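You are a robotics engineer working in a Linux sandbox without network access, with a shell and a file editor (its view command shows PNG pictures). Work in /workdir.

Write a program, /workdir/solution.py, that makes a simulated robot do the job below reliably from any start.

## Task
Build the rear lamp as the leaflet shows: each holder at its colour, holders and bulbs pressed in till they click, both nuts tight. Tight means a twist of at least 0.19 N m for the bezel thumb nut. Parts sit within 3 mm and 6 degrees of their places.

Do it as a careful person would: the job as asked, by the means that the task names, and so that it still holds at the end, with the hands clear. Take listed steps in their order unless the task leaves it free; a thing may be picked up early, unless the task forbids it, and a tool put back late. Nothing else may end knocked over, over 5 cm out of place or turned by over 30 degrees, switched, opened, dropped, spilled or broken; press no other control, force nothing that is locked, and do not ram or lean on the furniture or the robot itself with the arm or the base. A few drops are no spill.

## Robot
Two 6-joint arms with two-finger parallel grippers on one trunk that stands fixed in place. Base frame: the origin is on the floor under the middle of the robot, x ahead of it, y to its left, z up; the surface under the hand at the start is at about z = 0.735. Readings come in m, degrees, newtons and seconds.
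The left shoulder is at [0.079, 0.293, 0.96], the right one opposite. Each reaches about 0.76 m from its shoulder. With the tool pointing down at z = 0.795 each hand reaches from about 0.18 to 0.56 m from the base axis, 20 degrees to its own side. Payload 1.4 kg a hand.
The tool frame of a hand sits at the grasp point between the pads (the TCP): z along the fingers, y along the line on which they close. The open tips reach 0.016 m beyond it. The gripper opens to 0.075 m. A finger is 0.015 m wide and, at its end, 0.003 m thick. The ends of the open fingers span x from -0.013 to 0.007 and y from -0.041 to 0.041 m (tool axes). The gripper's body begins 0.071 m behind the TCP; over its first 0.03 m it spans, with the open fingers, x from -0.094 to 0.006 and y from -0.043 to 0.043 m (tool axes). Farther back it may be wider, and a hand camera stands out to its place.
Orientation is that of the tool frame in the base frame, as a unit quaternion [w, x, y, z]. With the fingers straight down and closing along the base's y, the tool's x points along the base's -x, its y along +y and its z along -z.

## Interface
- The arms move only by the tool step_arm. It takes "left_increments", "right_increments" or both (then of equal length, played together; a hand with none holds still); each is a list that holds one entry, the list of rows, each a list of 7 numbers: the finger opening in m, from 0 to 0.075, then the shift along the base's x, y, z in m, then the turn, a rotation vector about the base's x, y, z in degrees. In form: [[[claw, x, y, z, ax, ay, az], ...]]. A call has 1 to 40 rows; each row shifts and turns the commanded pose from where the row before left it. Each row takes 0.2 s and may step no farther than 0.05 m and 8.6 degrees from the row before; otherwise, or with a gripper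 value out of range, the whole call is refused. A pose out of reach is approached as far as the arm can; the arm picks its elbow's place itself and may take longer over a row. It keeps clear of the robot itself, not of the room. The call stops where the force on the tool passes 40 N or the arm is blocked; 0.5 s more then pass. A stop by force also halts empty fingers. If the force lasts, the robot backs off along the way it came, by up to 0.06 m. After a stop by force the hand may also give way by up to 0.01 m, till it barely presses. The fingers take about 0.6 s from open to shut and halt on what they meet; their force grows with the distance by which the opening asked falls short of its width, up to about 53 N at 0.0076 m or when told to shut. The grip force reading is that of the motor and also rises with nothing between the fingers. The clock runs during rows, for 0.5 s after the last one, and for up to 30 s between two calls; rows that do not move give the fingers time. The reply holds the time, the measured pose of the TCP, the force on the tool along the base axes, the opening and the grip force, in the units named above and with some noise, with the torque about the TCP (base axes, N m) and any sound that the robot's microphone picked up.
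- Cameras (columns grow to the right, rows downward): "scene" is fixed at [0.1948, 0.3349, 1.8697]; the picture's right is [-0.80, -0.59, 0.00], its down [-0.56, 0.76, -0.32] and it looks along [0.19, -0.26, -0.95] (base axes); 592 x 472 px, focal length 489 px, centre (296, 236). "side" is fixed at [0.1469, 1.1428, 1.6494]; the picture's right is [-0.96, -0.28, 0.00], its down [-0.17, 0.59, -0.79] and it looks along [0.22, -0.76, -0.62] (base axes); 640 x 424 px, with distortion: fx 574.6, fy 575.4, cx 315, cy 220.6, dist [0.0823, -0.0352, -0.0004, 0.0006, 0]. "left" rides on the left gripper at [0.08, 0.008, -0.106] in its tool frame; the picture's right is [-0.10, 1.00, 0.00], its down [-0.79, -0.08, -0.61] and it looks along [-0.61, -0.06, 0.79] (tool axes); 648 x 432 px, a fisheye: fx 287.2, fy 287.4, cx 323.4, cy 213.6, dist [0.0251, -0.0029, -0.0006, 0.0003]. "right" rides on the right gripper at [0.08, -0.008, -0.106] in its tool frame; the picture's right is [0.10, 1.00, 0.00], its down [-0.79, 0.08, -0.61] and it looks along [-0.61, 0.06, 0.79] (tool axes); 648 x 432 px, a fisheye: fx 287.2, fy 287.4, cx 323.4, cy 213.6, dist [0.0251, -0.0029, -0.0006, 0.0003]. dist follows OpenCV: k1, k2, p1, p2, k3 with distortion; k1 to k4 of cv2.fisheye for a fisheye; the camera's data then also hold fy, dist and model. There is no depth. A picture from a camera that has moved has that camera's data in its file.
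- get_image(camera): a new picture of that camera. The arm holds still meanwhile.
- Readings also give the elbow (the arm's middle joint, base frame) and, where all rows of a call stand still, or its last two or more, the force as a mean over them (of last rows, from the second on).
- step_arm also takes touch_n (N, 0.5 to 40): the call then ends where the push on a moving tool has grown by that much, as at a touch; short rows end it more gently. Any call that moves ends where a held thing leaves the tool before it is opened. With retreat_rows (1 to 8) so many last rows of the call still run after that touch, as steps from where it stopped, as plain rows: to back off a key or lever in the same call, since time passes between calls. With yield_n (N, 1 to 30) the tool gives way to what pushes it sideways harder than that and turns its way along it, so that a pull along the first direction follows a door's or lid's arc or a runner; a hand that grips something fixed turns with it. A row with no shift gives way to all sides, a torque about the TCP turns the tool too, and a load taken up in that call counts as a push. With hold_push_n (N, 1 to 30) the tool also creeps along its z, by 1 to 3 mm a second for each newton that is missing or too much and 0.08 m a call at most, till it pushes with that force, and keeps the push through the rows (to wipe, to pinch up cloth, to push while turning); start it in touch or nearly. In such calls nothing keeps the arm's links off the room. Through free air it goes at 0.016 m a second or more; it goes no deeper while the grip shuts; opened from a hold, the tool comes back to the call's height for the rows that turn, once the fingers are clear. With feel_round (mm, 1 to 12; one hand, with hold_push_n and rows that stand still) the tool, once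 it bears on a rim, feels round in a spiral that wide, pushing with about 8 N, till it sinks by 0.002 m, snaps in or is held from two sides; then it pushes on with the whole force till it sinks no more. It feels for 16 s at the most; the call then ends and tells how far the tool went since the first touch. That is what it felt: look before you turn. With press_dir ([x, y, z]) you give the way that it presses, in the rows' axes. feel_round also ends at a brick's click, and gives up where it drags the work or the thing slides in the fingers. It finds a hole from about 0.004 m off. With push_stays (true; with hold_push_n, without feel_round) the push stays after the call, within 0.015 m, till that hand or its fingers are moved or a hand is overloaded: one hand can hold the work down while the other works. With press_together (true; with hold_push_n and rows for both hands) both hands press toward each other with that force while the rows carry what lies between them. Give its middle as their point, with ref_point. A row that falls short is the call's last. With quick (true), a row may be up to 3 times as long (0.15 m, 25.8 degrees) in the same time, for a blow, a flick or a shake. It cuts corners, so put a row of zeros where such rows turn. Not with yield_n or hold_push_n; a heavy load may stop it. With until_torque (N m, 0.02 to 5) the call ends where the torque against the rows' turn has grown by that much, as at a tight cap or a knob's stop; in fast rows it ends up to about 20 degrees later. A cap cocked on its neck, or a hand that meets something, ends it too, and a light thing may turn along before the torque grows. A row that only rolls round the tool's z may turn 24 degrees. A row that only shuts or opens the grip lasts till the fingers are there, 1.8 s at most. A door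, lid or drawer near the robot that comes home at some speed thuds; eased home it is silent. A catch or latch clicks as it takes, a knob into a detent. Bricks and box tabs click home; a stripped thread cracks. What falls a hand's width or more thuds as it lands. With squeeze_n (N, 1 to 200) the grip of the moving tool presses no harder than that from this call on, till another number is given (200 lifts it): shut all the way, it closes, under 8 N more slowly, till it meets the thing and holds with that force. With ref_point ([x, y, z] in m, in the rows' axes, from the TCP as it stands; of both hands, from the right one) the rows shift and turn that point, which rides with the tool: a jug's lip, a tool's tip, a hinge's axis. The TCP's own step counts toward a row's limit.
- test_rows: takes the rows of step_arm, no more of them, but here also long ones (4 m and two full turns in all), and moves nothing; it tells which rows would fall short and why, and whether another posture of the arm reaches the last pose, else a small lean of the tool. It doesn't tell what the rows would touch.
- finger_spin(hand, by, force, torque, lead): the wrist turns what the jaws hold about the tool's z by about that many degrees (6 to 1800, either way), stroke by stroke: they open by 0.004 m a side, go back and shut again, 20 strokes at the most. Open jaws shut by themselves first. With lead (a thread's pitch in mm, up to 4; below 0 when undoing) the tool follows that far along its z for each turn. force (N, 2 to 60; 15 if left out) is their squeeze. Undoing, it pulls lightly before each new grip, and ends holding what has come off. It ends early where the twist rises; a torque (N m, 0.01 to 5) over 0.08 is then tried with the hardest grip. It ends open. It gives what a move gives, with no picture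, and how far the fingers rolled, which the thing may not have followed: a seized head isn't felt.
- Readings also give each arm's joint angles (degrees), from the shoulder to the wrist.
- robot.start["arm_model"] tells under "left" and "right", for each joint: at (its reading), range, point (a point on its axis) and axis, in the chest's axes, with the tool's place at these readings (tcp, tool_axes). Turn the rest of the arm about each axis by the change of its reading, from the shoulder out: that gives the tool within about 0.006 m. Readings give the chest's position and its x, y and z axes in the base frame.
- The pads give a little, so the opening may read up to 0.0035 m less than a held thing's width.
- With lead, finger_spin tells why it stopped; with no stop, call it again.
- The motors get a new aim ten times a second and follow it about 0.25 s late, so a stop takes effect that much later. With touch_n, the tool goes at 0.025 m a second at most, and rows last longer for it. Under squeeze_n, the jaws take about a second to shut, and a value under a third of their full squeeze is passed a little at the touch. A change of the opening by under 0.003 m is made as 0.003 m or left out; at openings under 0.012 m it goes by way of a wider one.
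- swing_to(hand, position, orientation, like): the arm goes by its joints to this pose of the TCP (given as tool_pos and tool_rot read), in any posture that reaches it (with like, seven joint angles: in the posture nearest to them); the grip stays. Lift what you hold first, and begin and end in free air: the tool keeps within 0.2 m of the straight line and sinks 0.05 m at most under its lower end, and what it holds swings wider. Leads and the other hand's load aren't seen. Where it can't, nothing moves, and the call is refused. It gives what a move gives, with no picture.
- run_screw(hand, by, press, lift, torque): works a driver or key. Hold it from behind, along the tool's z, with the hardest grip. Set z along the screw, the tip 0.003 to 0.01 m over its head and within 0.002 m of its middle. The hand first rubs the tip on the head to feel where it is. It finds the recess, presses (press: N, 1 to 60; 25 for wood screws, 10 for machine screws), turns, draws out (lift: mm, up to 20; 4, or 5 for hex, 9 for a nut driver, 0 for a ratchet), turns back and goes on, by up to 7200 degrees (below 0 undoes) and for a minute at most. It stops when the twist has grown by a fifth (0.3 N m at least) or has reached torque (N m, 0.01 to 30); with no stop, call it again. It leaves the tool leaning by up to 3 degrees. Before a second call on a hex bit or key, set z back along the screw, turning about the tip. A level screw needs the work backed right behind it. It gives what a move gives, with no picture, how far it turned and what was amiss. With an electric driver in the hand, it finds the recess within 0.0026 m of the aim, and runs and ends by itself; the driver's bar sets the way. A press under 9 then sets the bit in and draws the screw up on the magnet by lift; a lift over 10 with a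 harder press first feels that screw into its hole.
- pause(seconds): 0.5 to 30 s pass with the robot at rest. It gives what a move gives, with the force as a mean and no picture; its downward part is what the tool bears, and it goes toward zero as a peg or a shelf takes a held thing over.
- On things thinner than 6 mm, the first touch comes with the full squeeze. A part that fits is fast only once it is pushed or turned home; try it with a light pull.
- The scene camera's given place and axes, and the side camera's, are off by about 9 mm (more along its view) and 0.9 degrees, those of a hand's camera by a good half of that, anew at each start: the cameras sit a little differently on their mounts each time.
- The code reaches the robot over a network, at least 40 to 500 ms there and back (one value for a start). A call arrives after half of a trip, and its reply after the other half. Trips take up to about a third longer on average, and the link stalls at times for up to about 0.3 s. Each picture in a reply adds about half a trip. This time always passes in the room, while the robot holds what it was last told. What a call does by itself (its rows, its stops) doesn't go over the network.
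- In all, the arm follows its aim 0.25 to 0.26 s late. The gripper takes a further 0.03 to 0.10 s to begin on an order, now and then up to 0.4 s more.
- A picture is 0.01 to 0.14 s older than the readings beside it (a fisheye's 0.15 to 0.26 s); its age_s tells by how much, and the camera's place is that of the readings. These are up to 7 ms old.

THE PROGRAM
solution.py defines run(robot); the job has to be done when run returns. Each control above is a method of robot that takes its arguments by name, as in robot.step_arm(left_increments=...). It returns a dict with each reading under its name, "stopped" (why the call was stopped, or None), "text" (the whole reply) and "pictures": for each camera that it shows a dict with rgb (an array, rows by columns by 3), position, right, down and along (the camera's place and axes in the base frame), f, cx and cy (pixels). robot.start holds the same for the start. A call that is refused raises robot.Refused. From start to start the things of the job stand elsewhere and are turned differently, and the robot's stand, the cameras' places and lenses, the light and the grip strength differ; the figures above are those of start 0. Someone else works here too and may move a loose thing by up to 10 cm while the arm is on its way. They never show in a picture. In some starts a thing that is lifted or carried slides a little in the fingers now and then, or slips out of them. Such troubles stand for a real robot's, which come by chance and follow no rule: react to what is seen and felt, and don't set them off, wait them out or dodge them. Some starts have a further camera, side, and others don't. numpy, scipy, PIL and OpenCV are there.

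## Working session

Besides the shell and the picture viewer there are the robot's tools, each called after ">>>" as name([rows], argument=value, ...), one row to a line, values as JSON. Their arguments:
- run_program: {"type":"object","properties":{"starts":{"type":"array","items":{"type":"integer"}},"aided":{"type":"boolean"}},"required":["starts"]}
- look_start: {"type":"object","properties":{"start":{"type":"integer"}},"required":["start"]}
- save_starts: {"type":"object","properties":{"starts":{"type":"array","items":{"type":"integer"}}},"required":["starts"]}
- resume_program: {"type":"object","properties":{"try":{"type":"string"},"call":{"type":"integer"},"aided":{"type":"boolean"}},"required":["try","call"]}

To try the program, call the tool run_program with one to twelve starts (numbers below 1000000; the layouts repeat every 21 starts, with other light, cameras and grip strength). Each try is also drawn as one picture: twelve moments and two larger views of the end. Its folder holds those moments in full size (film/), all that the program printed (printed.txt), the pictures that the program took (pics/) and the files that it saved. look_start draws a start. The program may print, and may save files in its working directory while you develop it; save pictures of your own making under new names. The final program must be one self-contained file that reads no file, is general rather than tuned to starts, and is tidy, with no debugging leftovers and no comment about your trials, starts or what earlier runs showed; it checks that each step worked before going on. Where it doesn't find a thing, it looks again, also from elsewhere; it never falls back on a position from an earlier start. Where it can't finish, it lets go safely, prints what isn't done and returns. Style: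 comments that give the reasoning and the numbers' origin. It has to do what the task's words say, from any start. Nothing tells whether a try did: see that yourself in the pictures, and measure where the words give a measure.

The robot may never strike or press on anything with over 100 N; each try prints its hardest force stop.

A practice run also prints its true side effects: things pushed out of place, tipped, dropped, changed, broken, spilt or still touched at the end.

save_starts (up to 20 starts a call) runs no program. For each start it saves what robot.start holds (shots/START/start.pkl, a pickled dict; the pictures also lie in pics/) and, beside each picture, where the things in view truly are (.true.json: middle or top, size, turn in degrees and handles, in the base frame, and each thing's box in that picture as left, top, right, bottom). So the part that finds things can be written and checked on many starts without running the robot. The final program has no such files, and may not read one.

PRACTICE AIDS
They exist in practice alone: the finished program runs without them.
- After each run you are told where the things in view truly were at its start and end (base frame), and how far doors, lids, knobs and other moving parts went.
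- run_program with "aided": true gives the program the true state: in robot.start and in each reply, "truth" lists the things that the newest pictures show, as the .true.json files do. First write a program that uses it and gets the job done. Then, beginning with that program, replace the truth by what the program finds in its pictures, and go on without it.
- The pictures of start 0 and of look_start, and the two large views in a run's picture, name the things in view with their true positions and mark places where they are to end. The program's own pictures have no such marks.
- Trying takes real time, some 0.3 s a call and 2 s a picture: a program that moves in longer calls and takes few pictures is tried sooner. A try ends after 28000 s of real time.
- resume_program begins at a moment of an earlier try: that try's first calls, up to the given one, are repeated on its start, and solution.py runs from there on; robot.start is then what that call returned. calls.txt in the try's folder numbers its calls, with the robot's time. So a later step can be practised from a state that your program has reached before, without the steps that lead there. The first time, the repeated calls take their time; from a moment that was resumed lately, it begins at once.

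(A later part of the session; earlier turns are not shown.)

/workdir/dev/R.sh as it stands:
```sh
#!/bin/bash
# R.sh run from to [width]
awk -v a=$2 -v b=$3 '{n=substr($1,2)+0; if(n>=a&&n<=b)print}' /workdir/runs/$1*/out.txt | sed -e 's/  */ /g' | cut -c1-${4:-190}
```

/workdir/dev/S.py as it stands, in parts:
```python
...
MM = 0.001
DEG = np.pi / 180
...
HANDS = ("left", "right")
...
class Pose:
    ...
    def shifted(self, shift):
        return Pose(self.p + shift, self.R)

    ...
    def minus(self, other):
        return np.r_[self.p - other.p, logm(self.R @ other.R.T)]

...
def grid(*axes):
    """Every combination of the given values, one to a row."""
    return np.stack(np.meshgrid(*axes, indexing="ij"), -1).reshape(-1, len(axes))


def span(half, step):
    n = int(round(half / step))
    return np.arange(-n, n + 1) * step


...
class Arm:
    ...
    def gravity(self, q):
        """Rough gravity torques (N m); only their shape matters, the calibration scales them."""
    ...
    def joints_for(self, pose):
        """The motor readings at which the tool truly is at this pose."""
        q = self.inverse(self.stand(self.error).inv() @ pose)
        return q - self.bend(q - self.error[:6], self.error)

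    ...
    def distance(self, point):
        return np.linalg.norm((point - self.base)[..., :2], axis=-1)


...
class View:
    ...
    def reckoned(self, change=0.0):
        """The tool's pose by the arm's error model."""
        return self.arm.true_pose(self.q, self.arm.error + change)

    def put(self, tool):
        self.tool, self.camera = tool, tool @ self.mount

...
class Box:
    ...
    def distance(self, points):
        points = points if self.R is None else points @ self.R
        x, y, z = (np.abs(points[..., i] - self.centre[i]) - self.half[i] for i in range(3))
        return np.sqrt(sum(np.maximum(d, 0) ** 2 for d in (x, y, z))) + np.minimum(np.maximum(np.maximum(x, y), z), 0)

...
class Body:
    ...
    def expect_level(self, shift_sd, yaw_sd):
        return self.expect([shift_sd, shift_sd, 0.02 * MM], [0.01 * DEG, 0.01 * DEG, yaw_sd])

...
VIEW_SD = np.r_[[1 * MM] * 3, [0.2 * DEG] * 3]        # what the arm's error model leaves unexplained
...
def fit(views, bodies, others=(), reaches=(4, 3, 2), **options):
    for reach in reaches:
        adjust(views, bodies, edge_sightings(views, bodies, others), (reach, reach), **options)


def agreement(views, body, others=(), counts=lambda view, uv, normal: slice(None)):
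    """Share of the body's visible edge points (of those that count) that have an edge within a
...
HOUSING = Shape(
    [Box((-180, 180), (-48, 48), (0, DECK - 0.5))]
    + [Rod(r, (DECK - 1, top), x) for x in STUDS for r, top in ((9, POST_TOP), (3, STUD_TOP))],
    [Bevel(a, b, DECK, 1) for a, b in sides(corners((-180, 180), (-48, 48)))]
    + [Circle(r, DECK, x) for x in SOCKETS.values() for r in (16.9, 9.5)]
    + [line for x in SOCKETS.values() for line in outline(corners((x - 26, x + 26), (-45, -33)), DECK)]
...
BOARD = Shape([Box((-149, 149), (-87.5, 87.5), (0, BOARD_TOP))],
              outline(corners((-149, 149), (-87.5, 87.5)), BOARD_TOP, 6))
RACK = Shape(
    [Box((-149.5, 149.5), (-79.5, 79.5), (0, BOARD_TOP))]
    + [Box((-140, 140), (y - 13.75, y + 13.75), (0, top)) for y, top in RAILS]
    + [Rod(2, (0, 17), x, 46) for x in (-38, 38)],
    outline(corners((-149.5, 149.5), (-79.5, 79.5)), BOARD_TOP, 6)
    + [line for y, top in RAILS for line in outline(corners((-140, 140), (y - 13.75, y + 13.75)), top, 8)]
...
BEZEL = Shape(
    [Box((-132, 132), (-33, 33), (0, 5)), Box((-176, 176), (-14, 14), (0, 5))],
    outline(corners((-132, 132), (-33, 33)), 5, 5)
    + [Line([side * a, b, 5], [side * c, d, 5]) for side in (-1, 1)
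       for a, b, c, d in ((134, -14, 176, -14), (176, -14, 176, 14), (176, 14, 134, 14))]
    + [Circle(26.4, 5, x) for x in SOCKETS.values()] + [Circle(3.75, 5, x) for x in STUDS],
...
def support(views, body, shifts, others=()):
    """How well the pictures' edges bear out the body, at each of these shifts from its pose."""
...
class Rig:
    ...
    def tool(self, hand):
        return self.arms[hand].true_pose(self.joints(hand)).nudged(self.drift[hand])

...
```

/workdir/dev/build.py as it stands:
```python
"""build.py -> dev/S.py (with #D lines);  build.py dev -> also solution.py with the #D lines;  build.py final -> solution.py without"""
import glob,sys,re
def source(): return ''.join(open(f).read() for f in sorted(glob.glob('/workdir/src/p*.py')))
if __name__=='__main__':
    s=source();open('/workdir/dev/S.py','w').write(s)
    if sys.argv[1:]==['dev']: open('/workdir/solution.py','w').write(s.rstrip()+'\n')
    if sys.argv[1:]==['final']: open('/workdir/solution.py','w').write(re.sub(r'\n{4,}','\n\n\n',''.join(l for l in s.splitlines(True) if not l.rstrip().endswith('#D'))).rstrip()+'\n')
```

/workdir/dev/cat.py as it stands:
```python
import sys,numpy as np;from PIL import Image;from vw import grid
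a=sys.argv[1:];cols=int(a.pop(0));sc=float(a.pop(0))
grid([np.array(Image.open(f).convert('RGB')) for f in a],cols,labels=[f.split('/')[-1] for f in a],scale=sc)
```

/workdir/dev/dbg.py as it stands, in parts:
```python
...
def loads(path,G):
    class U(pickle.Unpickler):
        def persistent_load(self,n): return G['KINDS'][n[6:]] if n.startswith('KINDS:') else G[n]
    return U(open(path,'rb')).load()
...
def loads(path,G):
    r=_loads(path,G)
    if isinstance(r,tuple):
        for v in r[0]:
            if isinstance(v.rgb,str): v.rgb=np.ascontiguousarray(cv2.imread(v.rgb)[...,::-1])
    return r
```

```bash
cd /workdir/dev; python3 build.py; (python3 a1.py ../runs/035_start225/stock/928.pkl 0.3414 -0.4358 0.746; cp ../tmp/m.png ../tmp/m1.png;  python3 a1.py ../runs/035_start226/stock/1535.pkl 0.5508 -0.347 0.7545; cp ../tmp/m.png ../tmp/m2.png; time python3 a1.py ../runs/035_start227/stock/163.pkl 0.574 -0.255 0.754 | tail -9; cp ../tmp/m.png ../tmp/m3.png) 2>&1; python3 cat.py 2 0.7 ../tmp/m1.png ../tmp/m2.png ../tmp/m3.png
```

```text
{('bulb', 'amber'): 1, ('bulb', 'clear'): 1} 4
['HOUSING'] [298.1  -2.4 735. ] -90.6 0.85
['BEZEL'] [595.9  -9.8 759. ] -89.9 0.76
['BOARD'] [494.5 376.6 735. ] -90.4 0.0
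['RACK'] [ 484.3 -352.6  735. ] -90.4 0.93
['LEAFLET'] [685.9  58.2 735. ] -99.0 0.0
['REST'] [595.9  -9.8 735. ] -89.9 0.92
clear bulb [ 341.4 -435.9  745.8] tilt 81 merit 0.70 agree 0.54 paint 0.72 unrest 0.3 n 4
near
clear bulb [ 341.4 -435.9  745.8] tilt 81 merit 0.70 agree 0.54 paint 0.72 unrest 0.3 n 4
clear bulb [ 341.5 -435.9  745.7] tilt 81 merit 0.69 agree 0.54 paint 0.73 unrest 0.3 n 4
clear bulb [ 341.3 -436.3  745.4] tilt 80 merit 0.68 agree 0.51 paint 0.70 unrest 0.8 n 4
clear bulb [ 341.4 -436.1  745.3] tilt 80 merit 0.65 agree 0.50 paint 0.70 unrest 1.1 n 4
amber bulb [ 341.  -436.5  745.7] tilt 81 merit 0.56 agree 0.54 paint 0.31 unrest 0.2 n 4
amber bulb [ 340.9 -435.1  745.7] tilt 81 merit 0.44 agree 0.42 paint 0.28 unrest 0.2 n 4
amber bulb [ 341.3 -436.7  743.8] tilt 83 merit 0.44 agree 0.49 paint 0.30 unrest 2.0 n 4
clear bulb [ 343.7 -442.8  745.7] tilt 81 merit 0.39 agree 0.32 paint 0.31 unrest 0.2 n 4
{('bulb', 'amber'): 1} 4
['HOUSING'] [299.4  -3.1 735. ] -90.0 0.86
['BEZEL'] [602.2  -5.5 759. ] -93.6 0.88
['BOARD'] [531.5 373.6 735. ] -90.7 0.0
['RACK'] [ 519.1 -355.1  734.9] -90.8 0.54
['LEAFLET'] [704.2   2.5 735. ] -82.0 0.11
['REST'] [602.2  -5.5 735. ] -93.6 0.52
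near
amber bulb [ 550.8 -347.   754.5] tilt 81 merit 0.43 agree 0.31 paint 0.43 unrest 0.3 n 4
amber bulb [ 553.5 -350.3  754.5] tilt 81 merit 0.38 agree 0.25 paint 0.40 unrest 0.3 n 4
amber bulb [ 551.1 -347.4  752.4] tilt 83 merit 0.37 agree 0.30 paint 0.43 unrest 2.3 n 4
amber bulb [ 553.4 -350.5  749. ] tilt 83 merit 0.32 agree 0.47 paint 0.42 unrest 4.5 n 4
amber bulb [ 555.  -344.6  759.5] tilt 138 merit 0.30 agree 0.35 paint 0.51 unrest 4.5 n 4
amber bulb [ 557.2 -343.1  749.4] tilt 42 merit 0.28 agree 0.43 paint 0.59 unrest 7.3 n 4
near
clear bulb [ 575.  -244.9  754.6] tilt 81 merit 0.75 agree 0.77 paint 0.50 unrest 0.6 n 7
clear bulb [ 575.1 -244.8  754.4] tilt 81 merit 0.68 agree 0.76 paint 0.42 unrest 0.7 n 7
amber bulb [ 576.7 -242.6  750.2] tilt 54 merit 0.61 agree 0.74 paint 0.57 unrest 4.4 n 7
white holder [ 576.1 -253.9  755.5] tilt 90 merit 0.38 agree 0.32 paint 0.41 unrest 0.6 n 7
orange holder [ 573.  -237.3  746.9] tilt 1 merit 0.36 agree 0.41 paint 0.29 unrest 3.4 n 7
white holder [ 580.6 -258.5  758.9] tilt 0 merit 0.35 agree 0.21 paint 0.35 unrest 0.2 n 7
orange holder [ 577.8 -238.9  749.1] tilt 42 merit 0.27 agree 0.40 paint 0.20 unrest 4.1 n 7
white holder [ 581.3 -258.4  756. ] tilt 1 merit 0.24 agree 0.23 paint 0.36 unrest 3.3 n 7

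real	1m2.401s
user	1m14.917s
sys	0m2.028s
```

View /workdir/tmp/m.png

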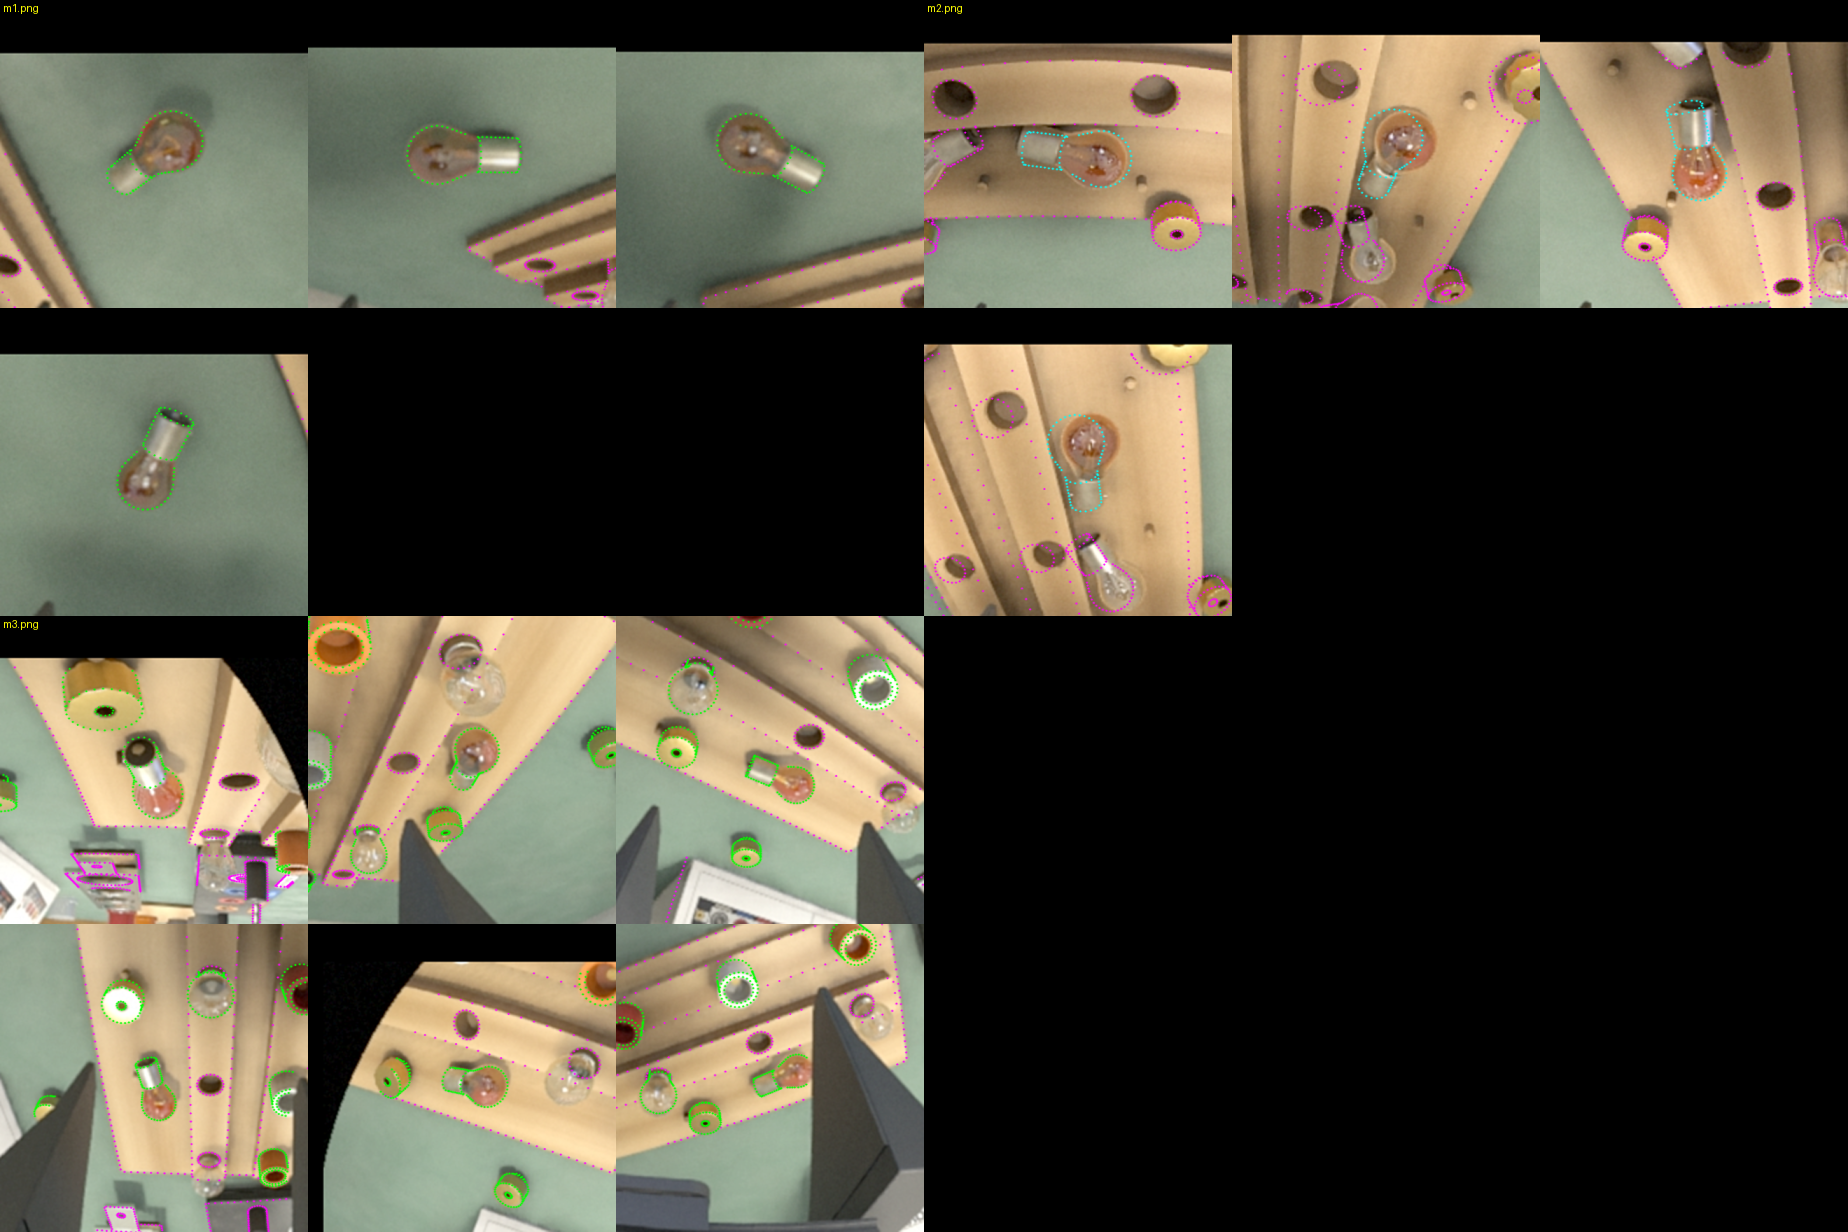

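```bash
cd /workdir; dev/R.sh 035_start226 0 300 260 | grep -v "push\|hover\|lowered\|SLID?" | head -70; sed -n 150,272p src/p3_shape.py
```

```text
[9] left mount 0.96 [-0.15 1.45 6.13 0.02 -0.4 0.03]
[37] right mount 0.96 [ 6.48 1.36 -0.61 -0.36 0.08 0.32]
[58] furniture 20 [-0.55 0.55] [(array([454., 9.]), -94), (array([603., -5.]), -93), (array([532., 374.]), -91), (array([ 519., -355.]), -91), (array([697., 3.]), -83)] [0.63 0.92 0.41 0.08 0.26 0.21] [0.83, 0.8, 0.76, 0.8]
[145] furniture 63 [-0.67 0.69] [(array([454., 8.]), -94), (array([602., -5.]), -94), (array([531., 374.]), -91), (array([ 519., -355.]), -91), (array([704., 3.]), -82)] [0.69 0.84 0.48 0.09 0.1 0.16] [0.82, 0.77, 0.7, 0.84]
[145] found grey cup [486. 261.34 757.2 ] tilt 0.26 merit 0.94
[145] found red lens [557.3 238.69 762.68] tilt 0.23 merit 0.94
[145] found grey cup [448.07 490.78 757. ] tilt 0.07 merit 0.92
[145] found grey cup [487.45 413.37 757.09] tilt 0.20 merit 0.92
[145] found amber lens [575.8 412.86 762.68] tilt 0.15 merit 0.90
[145] found grey cup [672.39 321.32 747.9 ] tilt 0.27 merit 0.89
[145] found clear lens [575.04 336.09 762.55] tilt 0.29 merit 0.85
[145] found red lens [600.04 535.79 760.05] tilt 13.07 merit 0.72
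[145] found white holder [ 467. -316.55 759.82] tilt 0.14 merit 0.96
[145] found blue holder [ 424.6 -486.75 748.7 ] tilt 57.86 merit 0.86
[145] found red holder [ 421.22 -371.96 746.36] tilt 90.15 merit 0.86
[145] found orange holder [ 442.81 -212.55 755.1 ] tilt 90.04 merit 0.77
[145] found brass nut [ 591.54 -298.75 752.33] tilt 0.12 merit 0.83
[145] found brass nut [ 607.6 -445.52 742.89] tilt 11.14 merit 0.76
[145] found clear bulb [ 551.52 -486.76 754.54] tilt 80.98 merit 0.74
[145] found clear bulb [ 547.59 -414.17 754.42] tilt 81.11 merit 0.70
[145] found clear bulb [ 548.4 -348.53 754.45] tilt 81.02 merit 0.66
[145] checkpoint surveyed
[158] plate 6 0.90 [453.59 8.96 735. ] -94.42 [0.88 1.02 0.16 0.09 0.13 0.15]
[158] home [0.3 0. 0.73] [ 88.83 84.71 93.08 98.38 94.48 102.6 108.01 104.29 112.19 79.19 75. 83.68 117.58 114.14 121.81]
[162] sight q [-20.83 50.6 67.4 60.37 2.17 -30.09] 0.82 432 drift [ 0.09 0.37 -0.54 0.04 -0.09 0.02] moved in tool [-0.75 -1.39 -0.76 0.09 -0.02 0.27]
[164] sight q [-21.28 52.8 68.63 57.54 2.25 -30.05] 0.76 354 drift [-0.07 -0.03 -0.63 0.05 -0.15 -0.01] moved in tool [ 0.29 0.47 -0.33 0.05 -0.03 -0.02]
[173] sight q [ 16.26 39.7 86.59 48.54 0.31 -64.27] 0.83 305 drift [ 0.11 -0.48 -0.11 0.1 0.02 -0.02] moved in tool [ 2.38 0.95 -0.2 0.01 0.04 -0.22]
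[175] sight q [ 16.59 41.42 88.46 45.29 0.15 -64.31] 0.80 299 drift [ 0.01 -0.15 0.06 0.15 -0.05 -0. ] moved in tool [ 0.28 0.31 0.28 0.03 0.05 -0.04]
[180] shut 17.30 of 18.00 53.50 [-0.15 -2.03 -1.12 0.32 -0.04 -0.24]
[182] shut 17.30 of 18.00 53.70 [-0.48 0.33 -1.04 0.01 0.42 -0. ]
[183] carry [array([ -4.21, -0.17, -19.06]), array([ -4.05, -1.82, -15.45])] [0.0173, 0.0173]
[184] carry [array([-1.58, 0.29, -9.76]), array([-0.12, -0.47, -5.84])] [0.0173, 0.0173]
[185] carry [array([-1.19, -0.5 , -5.84]), array([-0.17, -0.86, -3.29])] [0.0173, 0.0173]
[186] carry [array([-0.42, -1.14, -0.25]), array([ 0.89, -1.05, 0.02])] [0.0173, 0.0173]
[204] plate 6 0.93 [299.54 -3.24 735. ] -90.16 [0.69 0.93 0.53 0.06 0.19 0.09]
[204] checkpoint 0 ('holder', 'orange') t=483.1 real=720 cpu=99 rss=354
[212] found orange holder [ 443.09 -213.09 755.07] tilt 90.08 merit 0.86 [ 0.29 -0.54 -0.03]
[212] grip orange holder left cost 6.59 tilt 50.80 width 22.80 opening 33.80
[216] sight q [-45.67 65.81 53.12 21.73 -35.81 -52.03] 0.85 80 drift [-0.4 -0.57 0.48 -0.02 -0.07 0. ] moved in tool [ 0.3 0.15 -0.19 -0.27 0.65 -0.27]
[218] sight q [-45.58 68.01 52.36 20.36 -35.71 -52.17] 0.89 80 drift [-1.43 -0.64 0.3 -0. -0.04 -0.09] moved in tool [ 0.53 1.04 -0.15 -0.22 0.25 -0.07]
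[228] shut 21.60 of 22.80 54.10 [-0.87 0.27 -3.21 0.23 0.6 -0.1 ]
[230] in hand 0.74 [ 0.06 0.04 -0.71 0.14 -0.34 0.12] TRUE d [14.8 5.1 -0.1] tilt 90 mine 89.7
[230] purpose stand
[232] in hand 0.88 [-0.13 -0.08 0.38 0.1 0.4 0.16] TRUE d [8.2 4.3 0.1] tilt 0 mine 0.9
[245] found orange holder [371.21 301.68 749.81] tilt 0.21 merit 0.99 [-0.83 0.74 -0.71]
[245] grip orange holder left cost 0.00 tilt 0.21 width 22.80 opening 33.80
[248] sight q [ 1.37 29.13 108.36 40.63 2.4 11.98] 0.88 86 drift [ 0.07 -0.56 -0.13 -0.02 -0.02 0. ] moved in tool [-0.31 1.39 -0.2 0.08 0.45 -0.05]
[250] sight q [ 1.87 32.59 109.43 37.49 2.16 11.52] 0.92 87 drift [-0.05 -0.31 -0.79 -0.01 -0. -0. ] moved in tool [ 0.1 0.02 -0.56 -0.17 0.08 -0.04]
[256] shut 22.00 of 22.80 54.60 [-1.69 -0.54 -0.98 -0.02 0.26 0.08]
[258] in hand 0.62 [ 0.56 -0.08 -0.01 0.31 -0.21 0. ] TRUE d [ 9.2 4.2 -1.2] tilt 1 mine 0.8
[258] purpose home
[261] in hand 0.64 [ 0.15 -0.04 0.19 0.21 -1.3 0. ] TRUE d [10.2 1.8 -0.2] tilt 0 mine 1.0
[261] sight q [-47.19 26.34 115.24 36.83 2.76 -59.2 ] 0.92 267 drift [-0.38 -0.27 -0.22 0.1 0.06 -0.04] moved in tool [ 1.14 1.23 -0.03 -0.1 -0. -0.14]
[263] in hand 0.67 [ 0.07 -0.01 0.13 0.09 -1.41 0. ] TRUE d [10.4 1.9 -0.4] tilt 1 mine 0.3
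[263] sight q [-47.15 27.83 115.33 36.17 3.27 -58.92] 0.93 240 drift [-0.27 -0.15 -0.41 0.13 0.09 -0.03] moved in tool [ 0.03 0.41 -0.05 -0.11 0.06 -0.02]
[268] in hand 0.61 [ 0. 0.02 0.29 0.06 -1.36 0. ] TRUE d [10.3 2.6 -0.8] tilt 1 mine 0.3
[268] sight q [-47.22 28.65 114.82 35.94 3.83 -58.29] 0.95 217 drift [-0.06 0.07 -0.67 0.11 0.06 -0. ] moved in tool [-0.17 -0.12 0.06 0.1 0.1 -0.01]
[277] >> step_arm heard: snap
[282] checkpoint 1 ('holder', 'red') t=653.4 real=908 cpu=106 rss=354
[291] found red holder [ 420.71 -372.27 746.18] tilt 90.03 merit 0.94 [-0.52 -0.31 -0.18]
[291] grip red holder right cost 9.43 tilt 0.03 width 30.00 opening 41.00
[291] grip red holder right cost 9.43 tilt 0.03 width 30.00 opening 41.00
[294] sight q [-10.72 39.54 92.65 42.96 -0.47 -0.46] 0.96 78 drift [ 0.29 -0.67 0.7 0.02 -0.04 -0.18] moved in tool [-0.08 0.93 0.67 0.74 0. -0.23]
[296] sight q [-10.43 41.45 94.79 38.99 -0.8 -0.69] 0.85 80 drift [ 0.47 -0.85 0.83 0.09 -0.01 -0.1 ] moved in tool [-0.03 0.11 0.05 0.24 -0.06 0.48]
    def distance(self, points):
        d = np.array(np.min([solid.distance(points) for solid in self.solids], 0))
        near = d < 3 * MM
        if self.holes and near.any():
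            d[near] = np.max([d[near]] + [-hole.distance(points[near]) for hole in self.holes], 0)
        return d

    def seen_from(self, eye):
        """Points and tangents of all edges, hidden or not, and the edge that each belongs to."""
        parts = [edge.seen_from(eye) for edge in self.edges]
        return (np.concatenate([p for p, _ in parts]), np.concatenate([t for _, t in parts]),
                np.repeat(np.arange(len(parts)), [len(p) for p, _ in parts]))


class Body:
    """A shape at a pose. `expect` states what is known of the pose before looking."""
    SIGHT_STEPS = np.r_[np.arange(1, 24), np.arange(24, 90, 3)] * MM

    def __init__(self, shape, pose):
        self.shape, self.pose, self.skin = shape, pose, shape.skin
        self.place = None                # its pose in the housing's frame, once it has been put in
        self.expect([10 * MM] * 3, [10 * DEG] * 3)

    def expect(self, shift_sd, turn_sd, axes=np.eye(3)):
        both = np.kron(np.eye(2), axes)
        self.guess, self.stiffness = self.pose, both * np.r_[shift_sd, turn_sd] ** -2.0 @ both.T
        return self

    def expect_level(self, shift_sd, yaw_sd):
        return self.expect([shift_sd, shift_sd, 0.02 * MM], [0.01 * DEG, 0.01 * DEG, yaw_sd])

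    @property
    def middle(self):
        return self.pose.out(self.shape.middle)

    def distance(self, points):
        return self.shape.distance(self.pose.into(points))

    def hides(self, points, eye):
        """Whether the sight lines from the points to the eye pass through this body."""
        toward, gap = unit(eye - points), self.middle - points
        nearest = np.clip(np.sum(gap * toward, -1), 0, self.SIGHT_STEPS[-1])[:, None]
        hidden = np.linalg.norm(gap - nearest * toward, axis=-1) < self.shape.radius
        if hidden.any():
            path = points[hidden, None] + self.SIGHT_STEPS[:, None] * toward[hidden, None]
            hidden[hidden] = self.distance(path).min(1) < -0.25 * MM
        return hidden

    def visible_edges(self, view, others=()):
        """Edge points and tangents (own frame) and edge numbers that show in the view."""
        eye = view.camera.p
        local, tangents, number = self.shape.seen_from(self.pose.into(eye))
        points = self.pose.out(local)
        keep = view.sees(points) & (np.linalg.norm(points - eye, axis=1) < FARTHEST)
        for body in [self, *(other for other in others if other is not self)]:
            if keep.any():
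                keep[keep] = ~body.hides(points[keep], eye)
        return local[keep], tangents[keep], number[keep]


FARTHEST = 0.45                 # beyond this a pixel is over 1.5 mm wide, and edges run together
VIEW_SD = np.r_[[1 * MM] * 3, [0.2 * DEG] * 3]        # what the arm's error model leaves unexplained
EDGE_BIAS = 0.3                 # pixels by which blur shifts a whole edge toward its dark side


def edge_sightings(views, bodies, others=()):
    """A function that measures the bodies' edges in the views, for `adjust`."""
    shown = [(view, body, body.visible_edges(view, [*bodies, *others])) for view in views for body in bodies]

    def measure(reach):
        for view, body, (local, tangents, number) in shown:
            if len(local) >= 4:
                points = body.pose.out(local)
                uv, normal = view.across(points, tangents @ body.pose.R.T)
                offset, contrast = view.find_edges(uv, normal, reach)
                yield view, body, points, uv, normal, offset, edge_weight(offset, contrast, reach), number
    return measure


def adjust(views, bodies, measure, reaches, view_sd=VIEW_SD, arms=()):
    """Least-squares fit of the bodies' poses to what is measured in the views. Each view may
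    leave the pose that its arm's model gives by view_sd, and the errors of `arms` are fitted too."""
    slot = {id(x): slice(6 * i, 6 * i + 6) for i, x in enumerate([*views, *bodies])}
    n, k = 6 * len(slot), len(Arm.ERROR_SD)
    slot.update({id(arm): slice(n + k * i, n + k * i + k) for i, arm in enumerate(arms)})
    n += k * len(arms)
    for reach in reaches:
        H, b = np.zeros((n, n)), np.zeros(n)
        priors = [(body, body.stiffness, body.guess.minus(body.pose)) for body in bodies]
        for x, stiffness, off in priors + [(arm, np.diag(Arm.ERROR_SD ** -2.0), Arm.ERROR_MEAN - arm.error) for arm in arms]:
            H[slot[id(x)], slot[id(x)]], b[slot[id(x)]] = stiffness, stiffness @ off
        for view in views:
            A, model = np.zeros((6, n)), view.reckoned()
            A[:, slot[id(view)]] = np.eye(6)
            if view.arm in arms:
                A[:, slot[id(view.arm)]] = np.transpose([model.minus(view.reckoned(d)) for d in 1e-6 * np.eye(k)]) / 1e-6
            A, off = A / view_sd[:, None], model.minus(view.tool) / view_sd
            trust = 1 / (1 + off @ off / 40)
            H, b = H + trust * A.T @ A, b + trust * A.T @ off
        for view, body, points, uv, normal, offset, weight, number in measure(reach):
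            J = pose_jacobian(view, points, uv, normal, body.pose.p)
            J = np.c_[J, -J[:, :3], -np.cross(points - view.tool.p, J[:, :3]), offset]
            sums = (number == np.unique(number)[:, None]) * weight           # each edge's bias is left open
            shared = sums @ J
            M = J.T @ (J * weight[:, None]) - shared.T @ (shared / (sums.sum(1) + EDGE_BIAS ** -2)[:, None])
            where = np.r_[slot[id(body)], slot[id(view)]]
            H[np.ix_(where, where)] += M[:12, :12]
            b[where] += M[:12, 12]
        change = np.linalg.solve(H, b)
        for view in views:
            view.put(view.tool.nudged(change[slot[id(view)]]))
        for body in bodies:
            body.pose = body.pose.nudged(change[slot[id(body)]])
        for arm in arms:
            arm.error = arm.error + change[slot[id(arm)]]


def fit(views, bodies, others=(), reaches=(4, 3, 2), **options):
    for reach in reaches:
        adjust(views, bodies, edge_sightings(views, bodies, others), (reach, reach), **options)


def agreement(views, body, others=(), counts=lambda view, uv, normal: slice(None)):
```

```bash
cd /workdir/dev; cat > b2.py <<'E'
import S,dbg,sys,glob
from S import *
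# per view: how far is it from the best shift on the furniture?
for f in sys.argv[1:]:
    a=dbg.loads(f,vars(S));views,wanted,bodies=a[:3]
    print(f)
    F=[b for b in bodies if b.shape in (HOUSING,BOARD,RACK)]
    for v in views[:12]:
        shifts=grid(span(12*MM,1*MM),span(12*MM,1*MM),[0])
        near=[b for b in F if b.distance(v.camera.p)<0.25]
        if not near: continue
        sc=sum(support([v],b,shifts,bodies) for b in near)
        print(v.arm.hand,(v.q/DEG).round(0),'dev',(v.tool.minus(v.reckoned())/s6).round(1),'agree',[round(agreement([v],b,bodies)[0],2) for b in near],'best shift',shifts[sc.argmax()]*1000,round(sc.max(),2),round(sc[len(sc)//2],2))
E
python3 b2.py ../runs/035_start226/stock/{1535,1527,1632,1685,291}.pkl 2>&1 | sed 's/np.float64//g'; sed -n 150,245p ../src/p1_arm.py
```

```text
../runs/035_start226/stock/1535.pkl
right [-10.  59.  48.  69. -10. -93.] dev [ 0.  -0.1  0.7 -0.   0.  -0.1] agree [(0.22)] best shift [7. 1. 0.] 0.74 0.18
right [ -3.  57.  51.  62. -25. -75.] dev [-0.2 -0.6 -0.5 -0.2 -0.1 -0. ] agree [0.0, (0.19)] best shift [6. 2. 0.] 0.73 0.16
right [-4. 45. 75. 30. -1.  0.] dev [ 1.2  0.5  0.8  0.  -0.2 -0. ] agree [0.0, (0.94)] best shift [0. 0. 0.] 0.75 0.75
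right [-6. 52. 61. 57. 24. 77.] dev [-1.3  0.5  0.3  0.1  0.   0.1] agree [(0.95)] best shift [0. 0. 0.] 0.7 0.7
../runs/035_start226/stock/1527.pkl
right [-10.  58.  48.  69. -10. -93.] dev [ 0.3 -0.6  0.7  0.   0.  -0.1] agree [(0.21)] best shift [7. 1. 0.] 0.75 0.17
right [ -3.  57.  51.  62. -24. -75.] dev [-0.3 -0.6 -0.3 -0.2 -0.2  0. ] agree [0.0, (0.19)] best shift [6. 2. 0.] 0.72 0.16
right [-4. 45. 76. 30. -1.  0.] dev [ 0.9  0.8  0.6  0.  -0.2  0. ] agree [0.0, (0.93)] best shift [0. 0. 0.] 0.75 0.75
right [-6. 51. 61. 56. 24. 77.] dev [-1.3  0.8  0.4  0.   0.   0. ] agree [(0.95)] best shift [0. 0. 0.] 0.69 0.69
../runs/035_start226/stock/1632.pkl
right [   6.   45.   70.   66.  -25. -101.] dev [ 0.8 -2.   0.8  0.1 -0.1 -0.1] agree [0.0, (0.97)] best shift [0. 0. 0.] 0.73 0.73
right [ 5. 50. 61. 54. -0.  0.] dev [-0.8  0.1  0.5  0.  -0.  -0. ] agree [0.0, (0.98)] best shift [0. 0. 0.] 0.78 0.78
right [  5.  18. 121.  -3.  -1.   0.] dev [ 0.8 -0.3  0.8  0.1 -0.   0.1] agree [0.0, (0.91)] best shift [0. 0. 0.] 0.72 0.72
right [  2.  41.  76.  64.  24. 105.] dev [ 0.1  1.   0.8  0.1 -0.4  0.1] agree [(0.93)] best shift [0. 0. 0.] 0.67 0.67
../runs/035_start226/stock/1685.pkl
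right [-10.  60.  45.  64. -25. -74.] dev [ 0.3 -0.1  0.6 -0.1 -0.  -0. ] agree [(0.09)] best shift [8. 1. 0.] 0.72 0.12
right [-11.  47.  70.  33.  -1.   0.] dev [ 0.8 -0.2  0.5  0.2 -0.1 -0.2] agree [(0.49)] best shift [-1. -1.  0.] 0.72 0.65
right [-14.  54.  56.  59.  24.  76.] dev [-1.4  0.5 -0.6  0.3  0.1  0.3] agree [(0.73)] best shift [1. 0. 0.] 0.72 0.7
right [-7. 56. 52. 67. 11. 96.] dev [ 0.1  0.1 -0.4 -0.2  0.1 -0.1] agree [(0.23)] best shift [5. 1. 0.] 0.7 0.23
../runs/035_start226/stock/291.pkl
right [  -8.   31.   98.   52.  -25. -102.] dev [-0.4 -1.4  0.7  0.1  0.  -0.2] agree [0.0, (0.98)] best shift [0. 0. 0.] 0.76 0.76
right [-9. 35. 92. 38. -1.  0.] dev [ 1.2  1.   0.6  0.  -0.1  0. ] agree [0.0, (0.95)] best shift [0. 0. 0.] 0.74 0.74
right [ -9.   8. 139. -12.  -1.   0.] dev [-0.2 -0.9  0.9  0.1  0.  -0.2] agree [0.0, (0.94)] best shift [0. 0. 0.] 0.69 0.69
right [-13.  28. 103.  50.  24. 105.] dev [ 0.1  1.1  1.   0.  -0.   0.1] agree [(0.95)] best shift [0. 0. 0.] 0.71 0.71


class Arm:
    """Kinematics of one arm, and the map between what its motors read and where it truly is."""

    # Unknowns of the calibration: six joint zeros, shift and tilt of the shoulder, and the sag
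    # of joints 2 to 5 (rad per N m of gravity torque).
    ERROR_MEAN = np.r_[0, 0.5, np.zeros(8), -1.0, 0.05, 0.04, 0.25, 0.27] * DEG
    ERROR_SD = np.r_[np.array([1, 1, 1, 3, 3, 2]) * DEG, [8 * MM] * 3, [0.7 * DEG] * 2,
                     np.array([0.04, 0.04, 0.2, 0.15]) * DEG]
    PLAY = np.array([0, 0, 0, 0.12, 0.12, 0]) * DEG     # gear play, taken up by the hand's weight

    def __init__(self, hand):
        self.hand = hand
        self.base = np.array([0.06, 0.3 * SIDE[hand], 0.96])
        self.error = self.ERROR_MEAN.copy()
        self.table_tint = np.zeros(2)           # the table's colour to this arm's camera

    def chain(self, q):
        """Tool pose, and a point and the direction of each joint axis."""
        q = np.asarray(q, float)
        R1 = turn(2, q[..., 0])
        R2 = R1 @ turn(1, q[..., 1])
        R3 = R2 @ turn(1, q[..., 2] - np.pi / 2)
        R4 = R3 @ turn(1, q[..., 3] - np.pi / 2)
        R5 = R4 @ turn(0, q[..., 4])
        R = R5 @ turn(2, q[..., 5]) @ DOWN
        shoulder = self.base + R1[..., 0] * SHOULDER_OUT
        elbow = shoulder + R2[..., 2] * UPPER
        wrist = elbow + R3[..., 0] * FORE + R3[..., 2] * FORE_SET
        cross = wrist - R4[..., 2] * WRIST
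        tcp = cross + R[..., 0] * CRANK + R[..., 2] * HAND
        points = np.stack([self.base + 0 * tcp, shoulder, elbow, wrist, cross, cross], -2)
        axes = np.stack([R1[..., 2], R1[..., 1], R1[..., 1], R1[..., 1], R4[..., 0], R5[..., 2]], -2)
        return Pose(tcp, R), points, axes

    def forward(self, q):
        return self.chain(q)[0]

    def inverse(self, pose):
        """Joint angles for a tool pose. The last two axes cross in the arm's upright plane,
        which gives the first joint; the rest is a plane two-link problem."""
        w = pose.p - pose.R[..., 0] * CRANK - pose.R[..., 2] * HAND - self.base
        yaw = np.arctan2(w[..., 1], w[..., 0])
        M = turn(2, -yaw) @ pose.R @ DOWN
        pitch = np.arctan2(M[..., 0, 2], M[..., 2, 2])
        r = np.hypot(w[..., 0], w[..., 1]) - SHOULDER_OUT + WRIST * np.sin(pitch)
        z = w[..., 2] + WRIST * np.cos(pitch)
        bend = np.arccos(np.clip((r * r + z * z - UPPER ** 2 - FORE_LENGTH ** 2) / (2 * UPPER * FORE_LENGTH), -1, 0.999))
        lift = np.arctan2(r, z) - np.arctan2(FORE_LENGTH * np.sin(bend), UPPER + FORE_LENGTH * np.cos(bend))
        elbow = bend + FORE_BEND
        return np.stack([yaw, lift, elbow, pitch + np.pi - lift - elbow,
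                         -np.arcsin(np.clip(M[..., 1, 2], -1, 1)), np.arctan2(M[..., 1, 0], M[..., 1, 1])], -1)

    def gravity(self, q):
        """Rough gravity torques (N m); only their shape matters, the calibration scales them."""
        tool, points, axes = self.chain(q)
        middles = [(points[..., j, :] + points[..., j + 1, :]) / 2 for j in (1, 2, 3)]
        middles += [points[..., 4, :] + tool.axis * 0.02, points[..., 4, :] + tool.axis * 0.09 + tool.R[..., 0] * 0.01]
        torque = np.zeros(np.shape(q))
        for link, (middle, kg) in enumerate(zip(middles, (1.2, 0.9, 0.45, 0.4, 0.55)), 1):
            moment = np.cross(middle[..., None, :] - points, -9.81 * kg * EZ)
            torque[..., :link + 1] += np.sum(moment * axes, -1)[..., :link + 1]
        return torque

    def bend(self, q, error):
        torque = self.gravity(q)
        return error[:6] + np.r_[0, error[11:15], 0] * torque + self.PLAY * np.tanh(torque / 0.05)

    def stand(self, error):
        R = expm(np.r_[error[9:11], 0])
        return Pose(self.base + error[6:9] - R @ self.base, R)

    def true_pose(self, q, error=None):
        """Where the tool is when the motors read q."""
        error = self.error if error is None else error
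        return self.stand(error) @ self.forward(q + self.bend(q, error))

    def joints_for(self, pose):
        """The motor readings at which the tool truly is at this pose."""
        q = self.inverse(self.stand(self.error).inv() @ pose)
        return q - self.bend(q - self.error[:6], self.error)

    def slack(self, pose):
        """Angle left to the nearest joint limit at this pose; negative when out of reach."""
        q = self.joints_for(pose)
        q = np.stack([q, q + self.error[:6]])
        return np.minimum(q - JOINT_LOW, JOINT_HIGH - q).min((0, -1))

    def bearing(self, point):
        return np.arctan2(point[..., 1] - self.base[1], point[..., 0] - self.base[0])

    def distance(self, point):
        return np.linalg.norm((point - self.base)[..., :2], axis=-1)
```

```bash
cd /workdir/dev; cat > b3.py <<'E'
import S,dbg,sys,glob
from S import *
rows=[]
for f in sys.argv[1:]:
    a=dbg.loads(f,vars(S));views,wanted,bodies=a[:3]
    F=[b for b in bodies if b.shape in (HOUSING,BOARD,RACK,BEZEL)]
    for v in views:
        shifts=grid(span(12*MM,1*MM),span(12*MM,1*MM),[0])
        near=[b for b in F if b.distance(v.camera.p)<0.25]
        if not near: continue
        v.put(v.reckoned())
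        sc=sum(support([v],b,shifts,bodies) for b in near)
        v.put(v.tool.shifted(-shifts[sc.argmax()]))
        P=[b.pose for b in near]
        fit([v],[b.expect_level(.01*MM,.001*DEG) for b in near],bodies,(5,4,3,2),view_sd=VIEW_SD*5)
        ag=[agreement([v],b,bodies) for b in near];n=sum(x[1] for x in ag);sh=sum(x[0]*x[1] for x in ag)/max(n,1)
        if n<100 or sh<0.6: continue
        dq=(v.arm.joints_for(v.tool)-v.q)/DEG
        rows.append((v.arm.hand,v.arm.gravity(v.q),v.q/DEG,dq,v.tool.minus(v.reckoned())/s6,shifts[sc.argmax()]*1000))
        v.cache={}
np.set_printoptions(linewidth=200,suppress=True)
for h in HANDS:
    for r in sorted([r for r in rows if r[0]==h],key=lambda r:r[1][3]):
        print(h[0],'tq',r[1][3:5].round(2),'q',r[2].round(0),'dev',r[4].round(1),r[5][:2])
E
python3 b3.py ../runs/035_start226/stock/{145,1535,1685,999}.pkl 2>&1 | grep "^r"
```

```text
r tq [-0.28 -0.06] q [  1.  46.  69.  75.   4. -25.] dev [ 0.6  0.5 -0.2 -0.1  0.1  0.1] [0. 0.]
r tq [-0.22 -0.31] q [ 14.  46.  76.  67.  29. -72.] dev [-1.2  0.2 -0.6  0.  -0.3  0.2] [1. 0.]
r tq [-0.02  0.18] q [   9.   39.   82.   59.  -24. -102.] dev [ 0.4 -1.8  0.2  0.1 -0.  -0.1] [0. 2.]
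r tq [-0.01  0.07] q [-32.  56.  57.  65.  -4.  40.] dev [-1.8 -0.1  1.  -0.2  0.  -0.3] [0. 0.]
r tq [0.   0.05] q [ 1. 53. 53. 74.  0. 84.] dev [-4.6  0.2 -0.4  0.2 -0.1 -0.1] [4. 0.]
r tq [ 0.08 -0.04] q [-13.  14. 121.  43.  10. 103.] dev [-0.2  1.3  1.2  0.   0.1  0.1] [-1. -2.]
r tq [ 0.1  -0.05] q [ 32.  52.  60.  65.  10. 102.] dev [-1.5  0.9 -0.1  0.2 -0.2  0.1] [ 1. -1.]
r tq [0.11 0.05] q [-10.  59.  48.  69. -10. -93.] dev [-7.1 -2.4 -0.4  0.2  0.1 -0.3] [7. 2.]
r tq [0.12 0.22] q [ 51.  29.  94.  52. -28. -80.] dev [ 1.9 -1.2 -0.6  0.   0.4 -0.1] [0. 1.]
r tq [ 0.12 -0.05] q [-7. 56. 52. 67. 11. 96.] dev [-5.1 -3.1  0.1  0.2  0.1 -0.4] [5. 2.]
r tq [ 0.18 -0.02] q [ 1. 46. 64. 61.  5. 29.] dev [-0.3 -0.   0.7  0.  -0.1 -0.1] [0. 0.]
r tq [ 0.21 -0.  ] q [25. 61. 37. 72.  0. -1.] dev [-7.8 -2.1 -1.1  0.2  0.2 -0.4] [9. 2.]
r tq [0.23 0.18] q [ -3.  57.  51.  62. -25. -75.] dev [-6.  -4.4 -0.8  0.2  0.1 -0.5] [6. 3.]
r tq [0.25 0.18] q [ 35.  52.  60.  57. -24. -75.] dev [ 0.8 -1.4 -0.3  0.1 -0.1 -0.1] [-1.  1.]
r tq [0.26 0.18] q [-10.  60.  45.  64. -25. -74.] dev [-8.1 -3.3 -0.9  0.2  0.2 -0.2] [8. 2.]
r tq [ 0.26 -0.18] q [-6. 52. 61. 57. 24. 77.] dev [-1.9  0.2  0.8  0.1 -0.1 -0.1] [ 2. -1.]
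r tq [0.26 0.18] q [-20.  41.  80.  48. -24. -74.] dev [-0.1 -1.3  0.9  0.  -0.2 -0.2] [0. 2.]
r tq [ 0.27 -0.18] q [-14.  54.  56.  59.  24.  76.] dev [-2.6  0.1  0.6  0.  -0.1  0. ] [ 2. -1.]
r tq [0.4  0.07] q [ 31.  62.  34.  66. -10. -29.] dev [-7.7 -2.4 -0.5  0.2  0.2 -0.4] [8. 2.]
r tq [0.45 0.16] q [ 45.  25. 101.  34. -22. -46.] dev [ 0.5  0.9 -0.2  0.1  0.3  0.1] [ 1. -1.]
r tq [0.56 0.11] q [ 39.  15. 116.  24. -16. -30.] dev [ 0.4  0.7 -0.2  0.   0.2  0.1] [ 0. -1.]
r tq [ 0.6  -0.07] q [-12.   7. 131.  15.  10.  24.] dev [ 0.4 -0.5  0.3  0.1  0.1 -0.2] [0. 1.]
r tq [0.62 0.24] q [ 24.  50.  69.  33. -33. -50.] dev [ 0.9 -1.4  0.5  0.2 -0.  -0.1] [-2.  1.]
r tq [0.63 0.24] q [  1.  45.  76.  30. -33. -49.] dev [ 0.3 -1.1  1.3  0.1 -0.1 -0. ] [0. 3.]
r tq [ 0.63 -0.07] q [ 5. 50. 64. 38. 10. 24.] dev [-0.8  1.2  0.8  0.1 -0.3  0.1] [ 0. -2.]
r tq [0.65 0.01] q [-28.  14. 122.  14.  -1.   0.] dev [ 0.9  1.4  0.7 -0.1  0.1 -0. ] [-1. -1.]
r tq [0.65 0.01] q [-11.  47.  70.  33.  -1.   0.] dev [ 1.9  1.2  0.7 -0.  -0.2  0.1] [-2. -1.]
r tq [0.66 0.01] q [-4. 45. 75. 30. -1.  0.] dev [ 1.2  0.7  0.7  0.  -0.1  0.1] [-2. -1.]
r tq [ 0.78 -0.29] q [ 1. 61. 51. 29. 46. 49.] dev [-6.3 -1.1  0.2  0.2  0.  -0.2] [ 6. -2.]
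r tq [ 0.88 -0.12] q [ 8. 49. 60. 30. 19. 25.] dev [-1.7  1.1  0.4  0.2 -0.2  0. ] [ 1. -3.]
r tq [0.96 0.01] q [-41.  14. 129.  -8.  -2.   0.] dev [ 1.3  1.5  0.8 -0.   0.2 -0.1] [-3. -2.]
```

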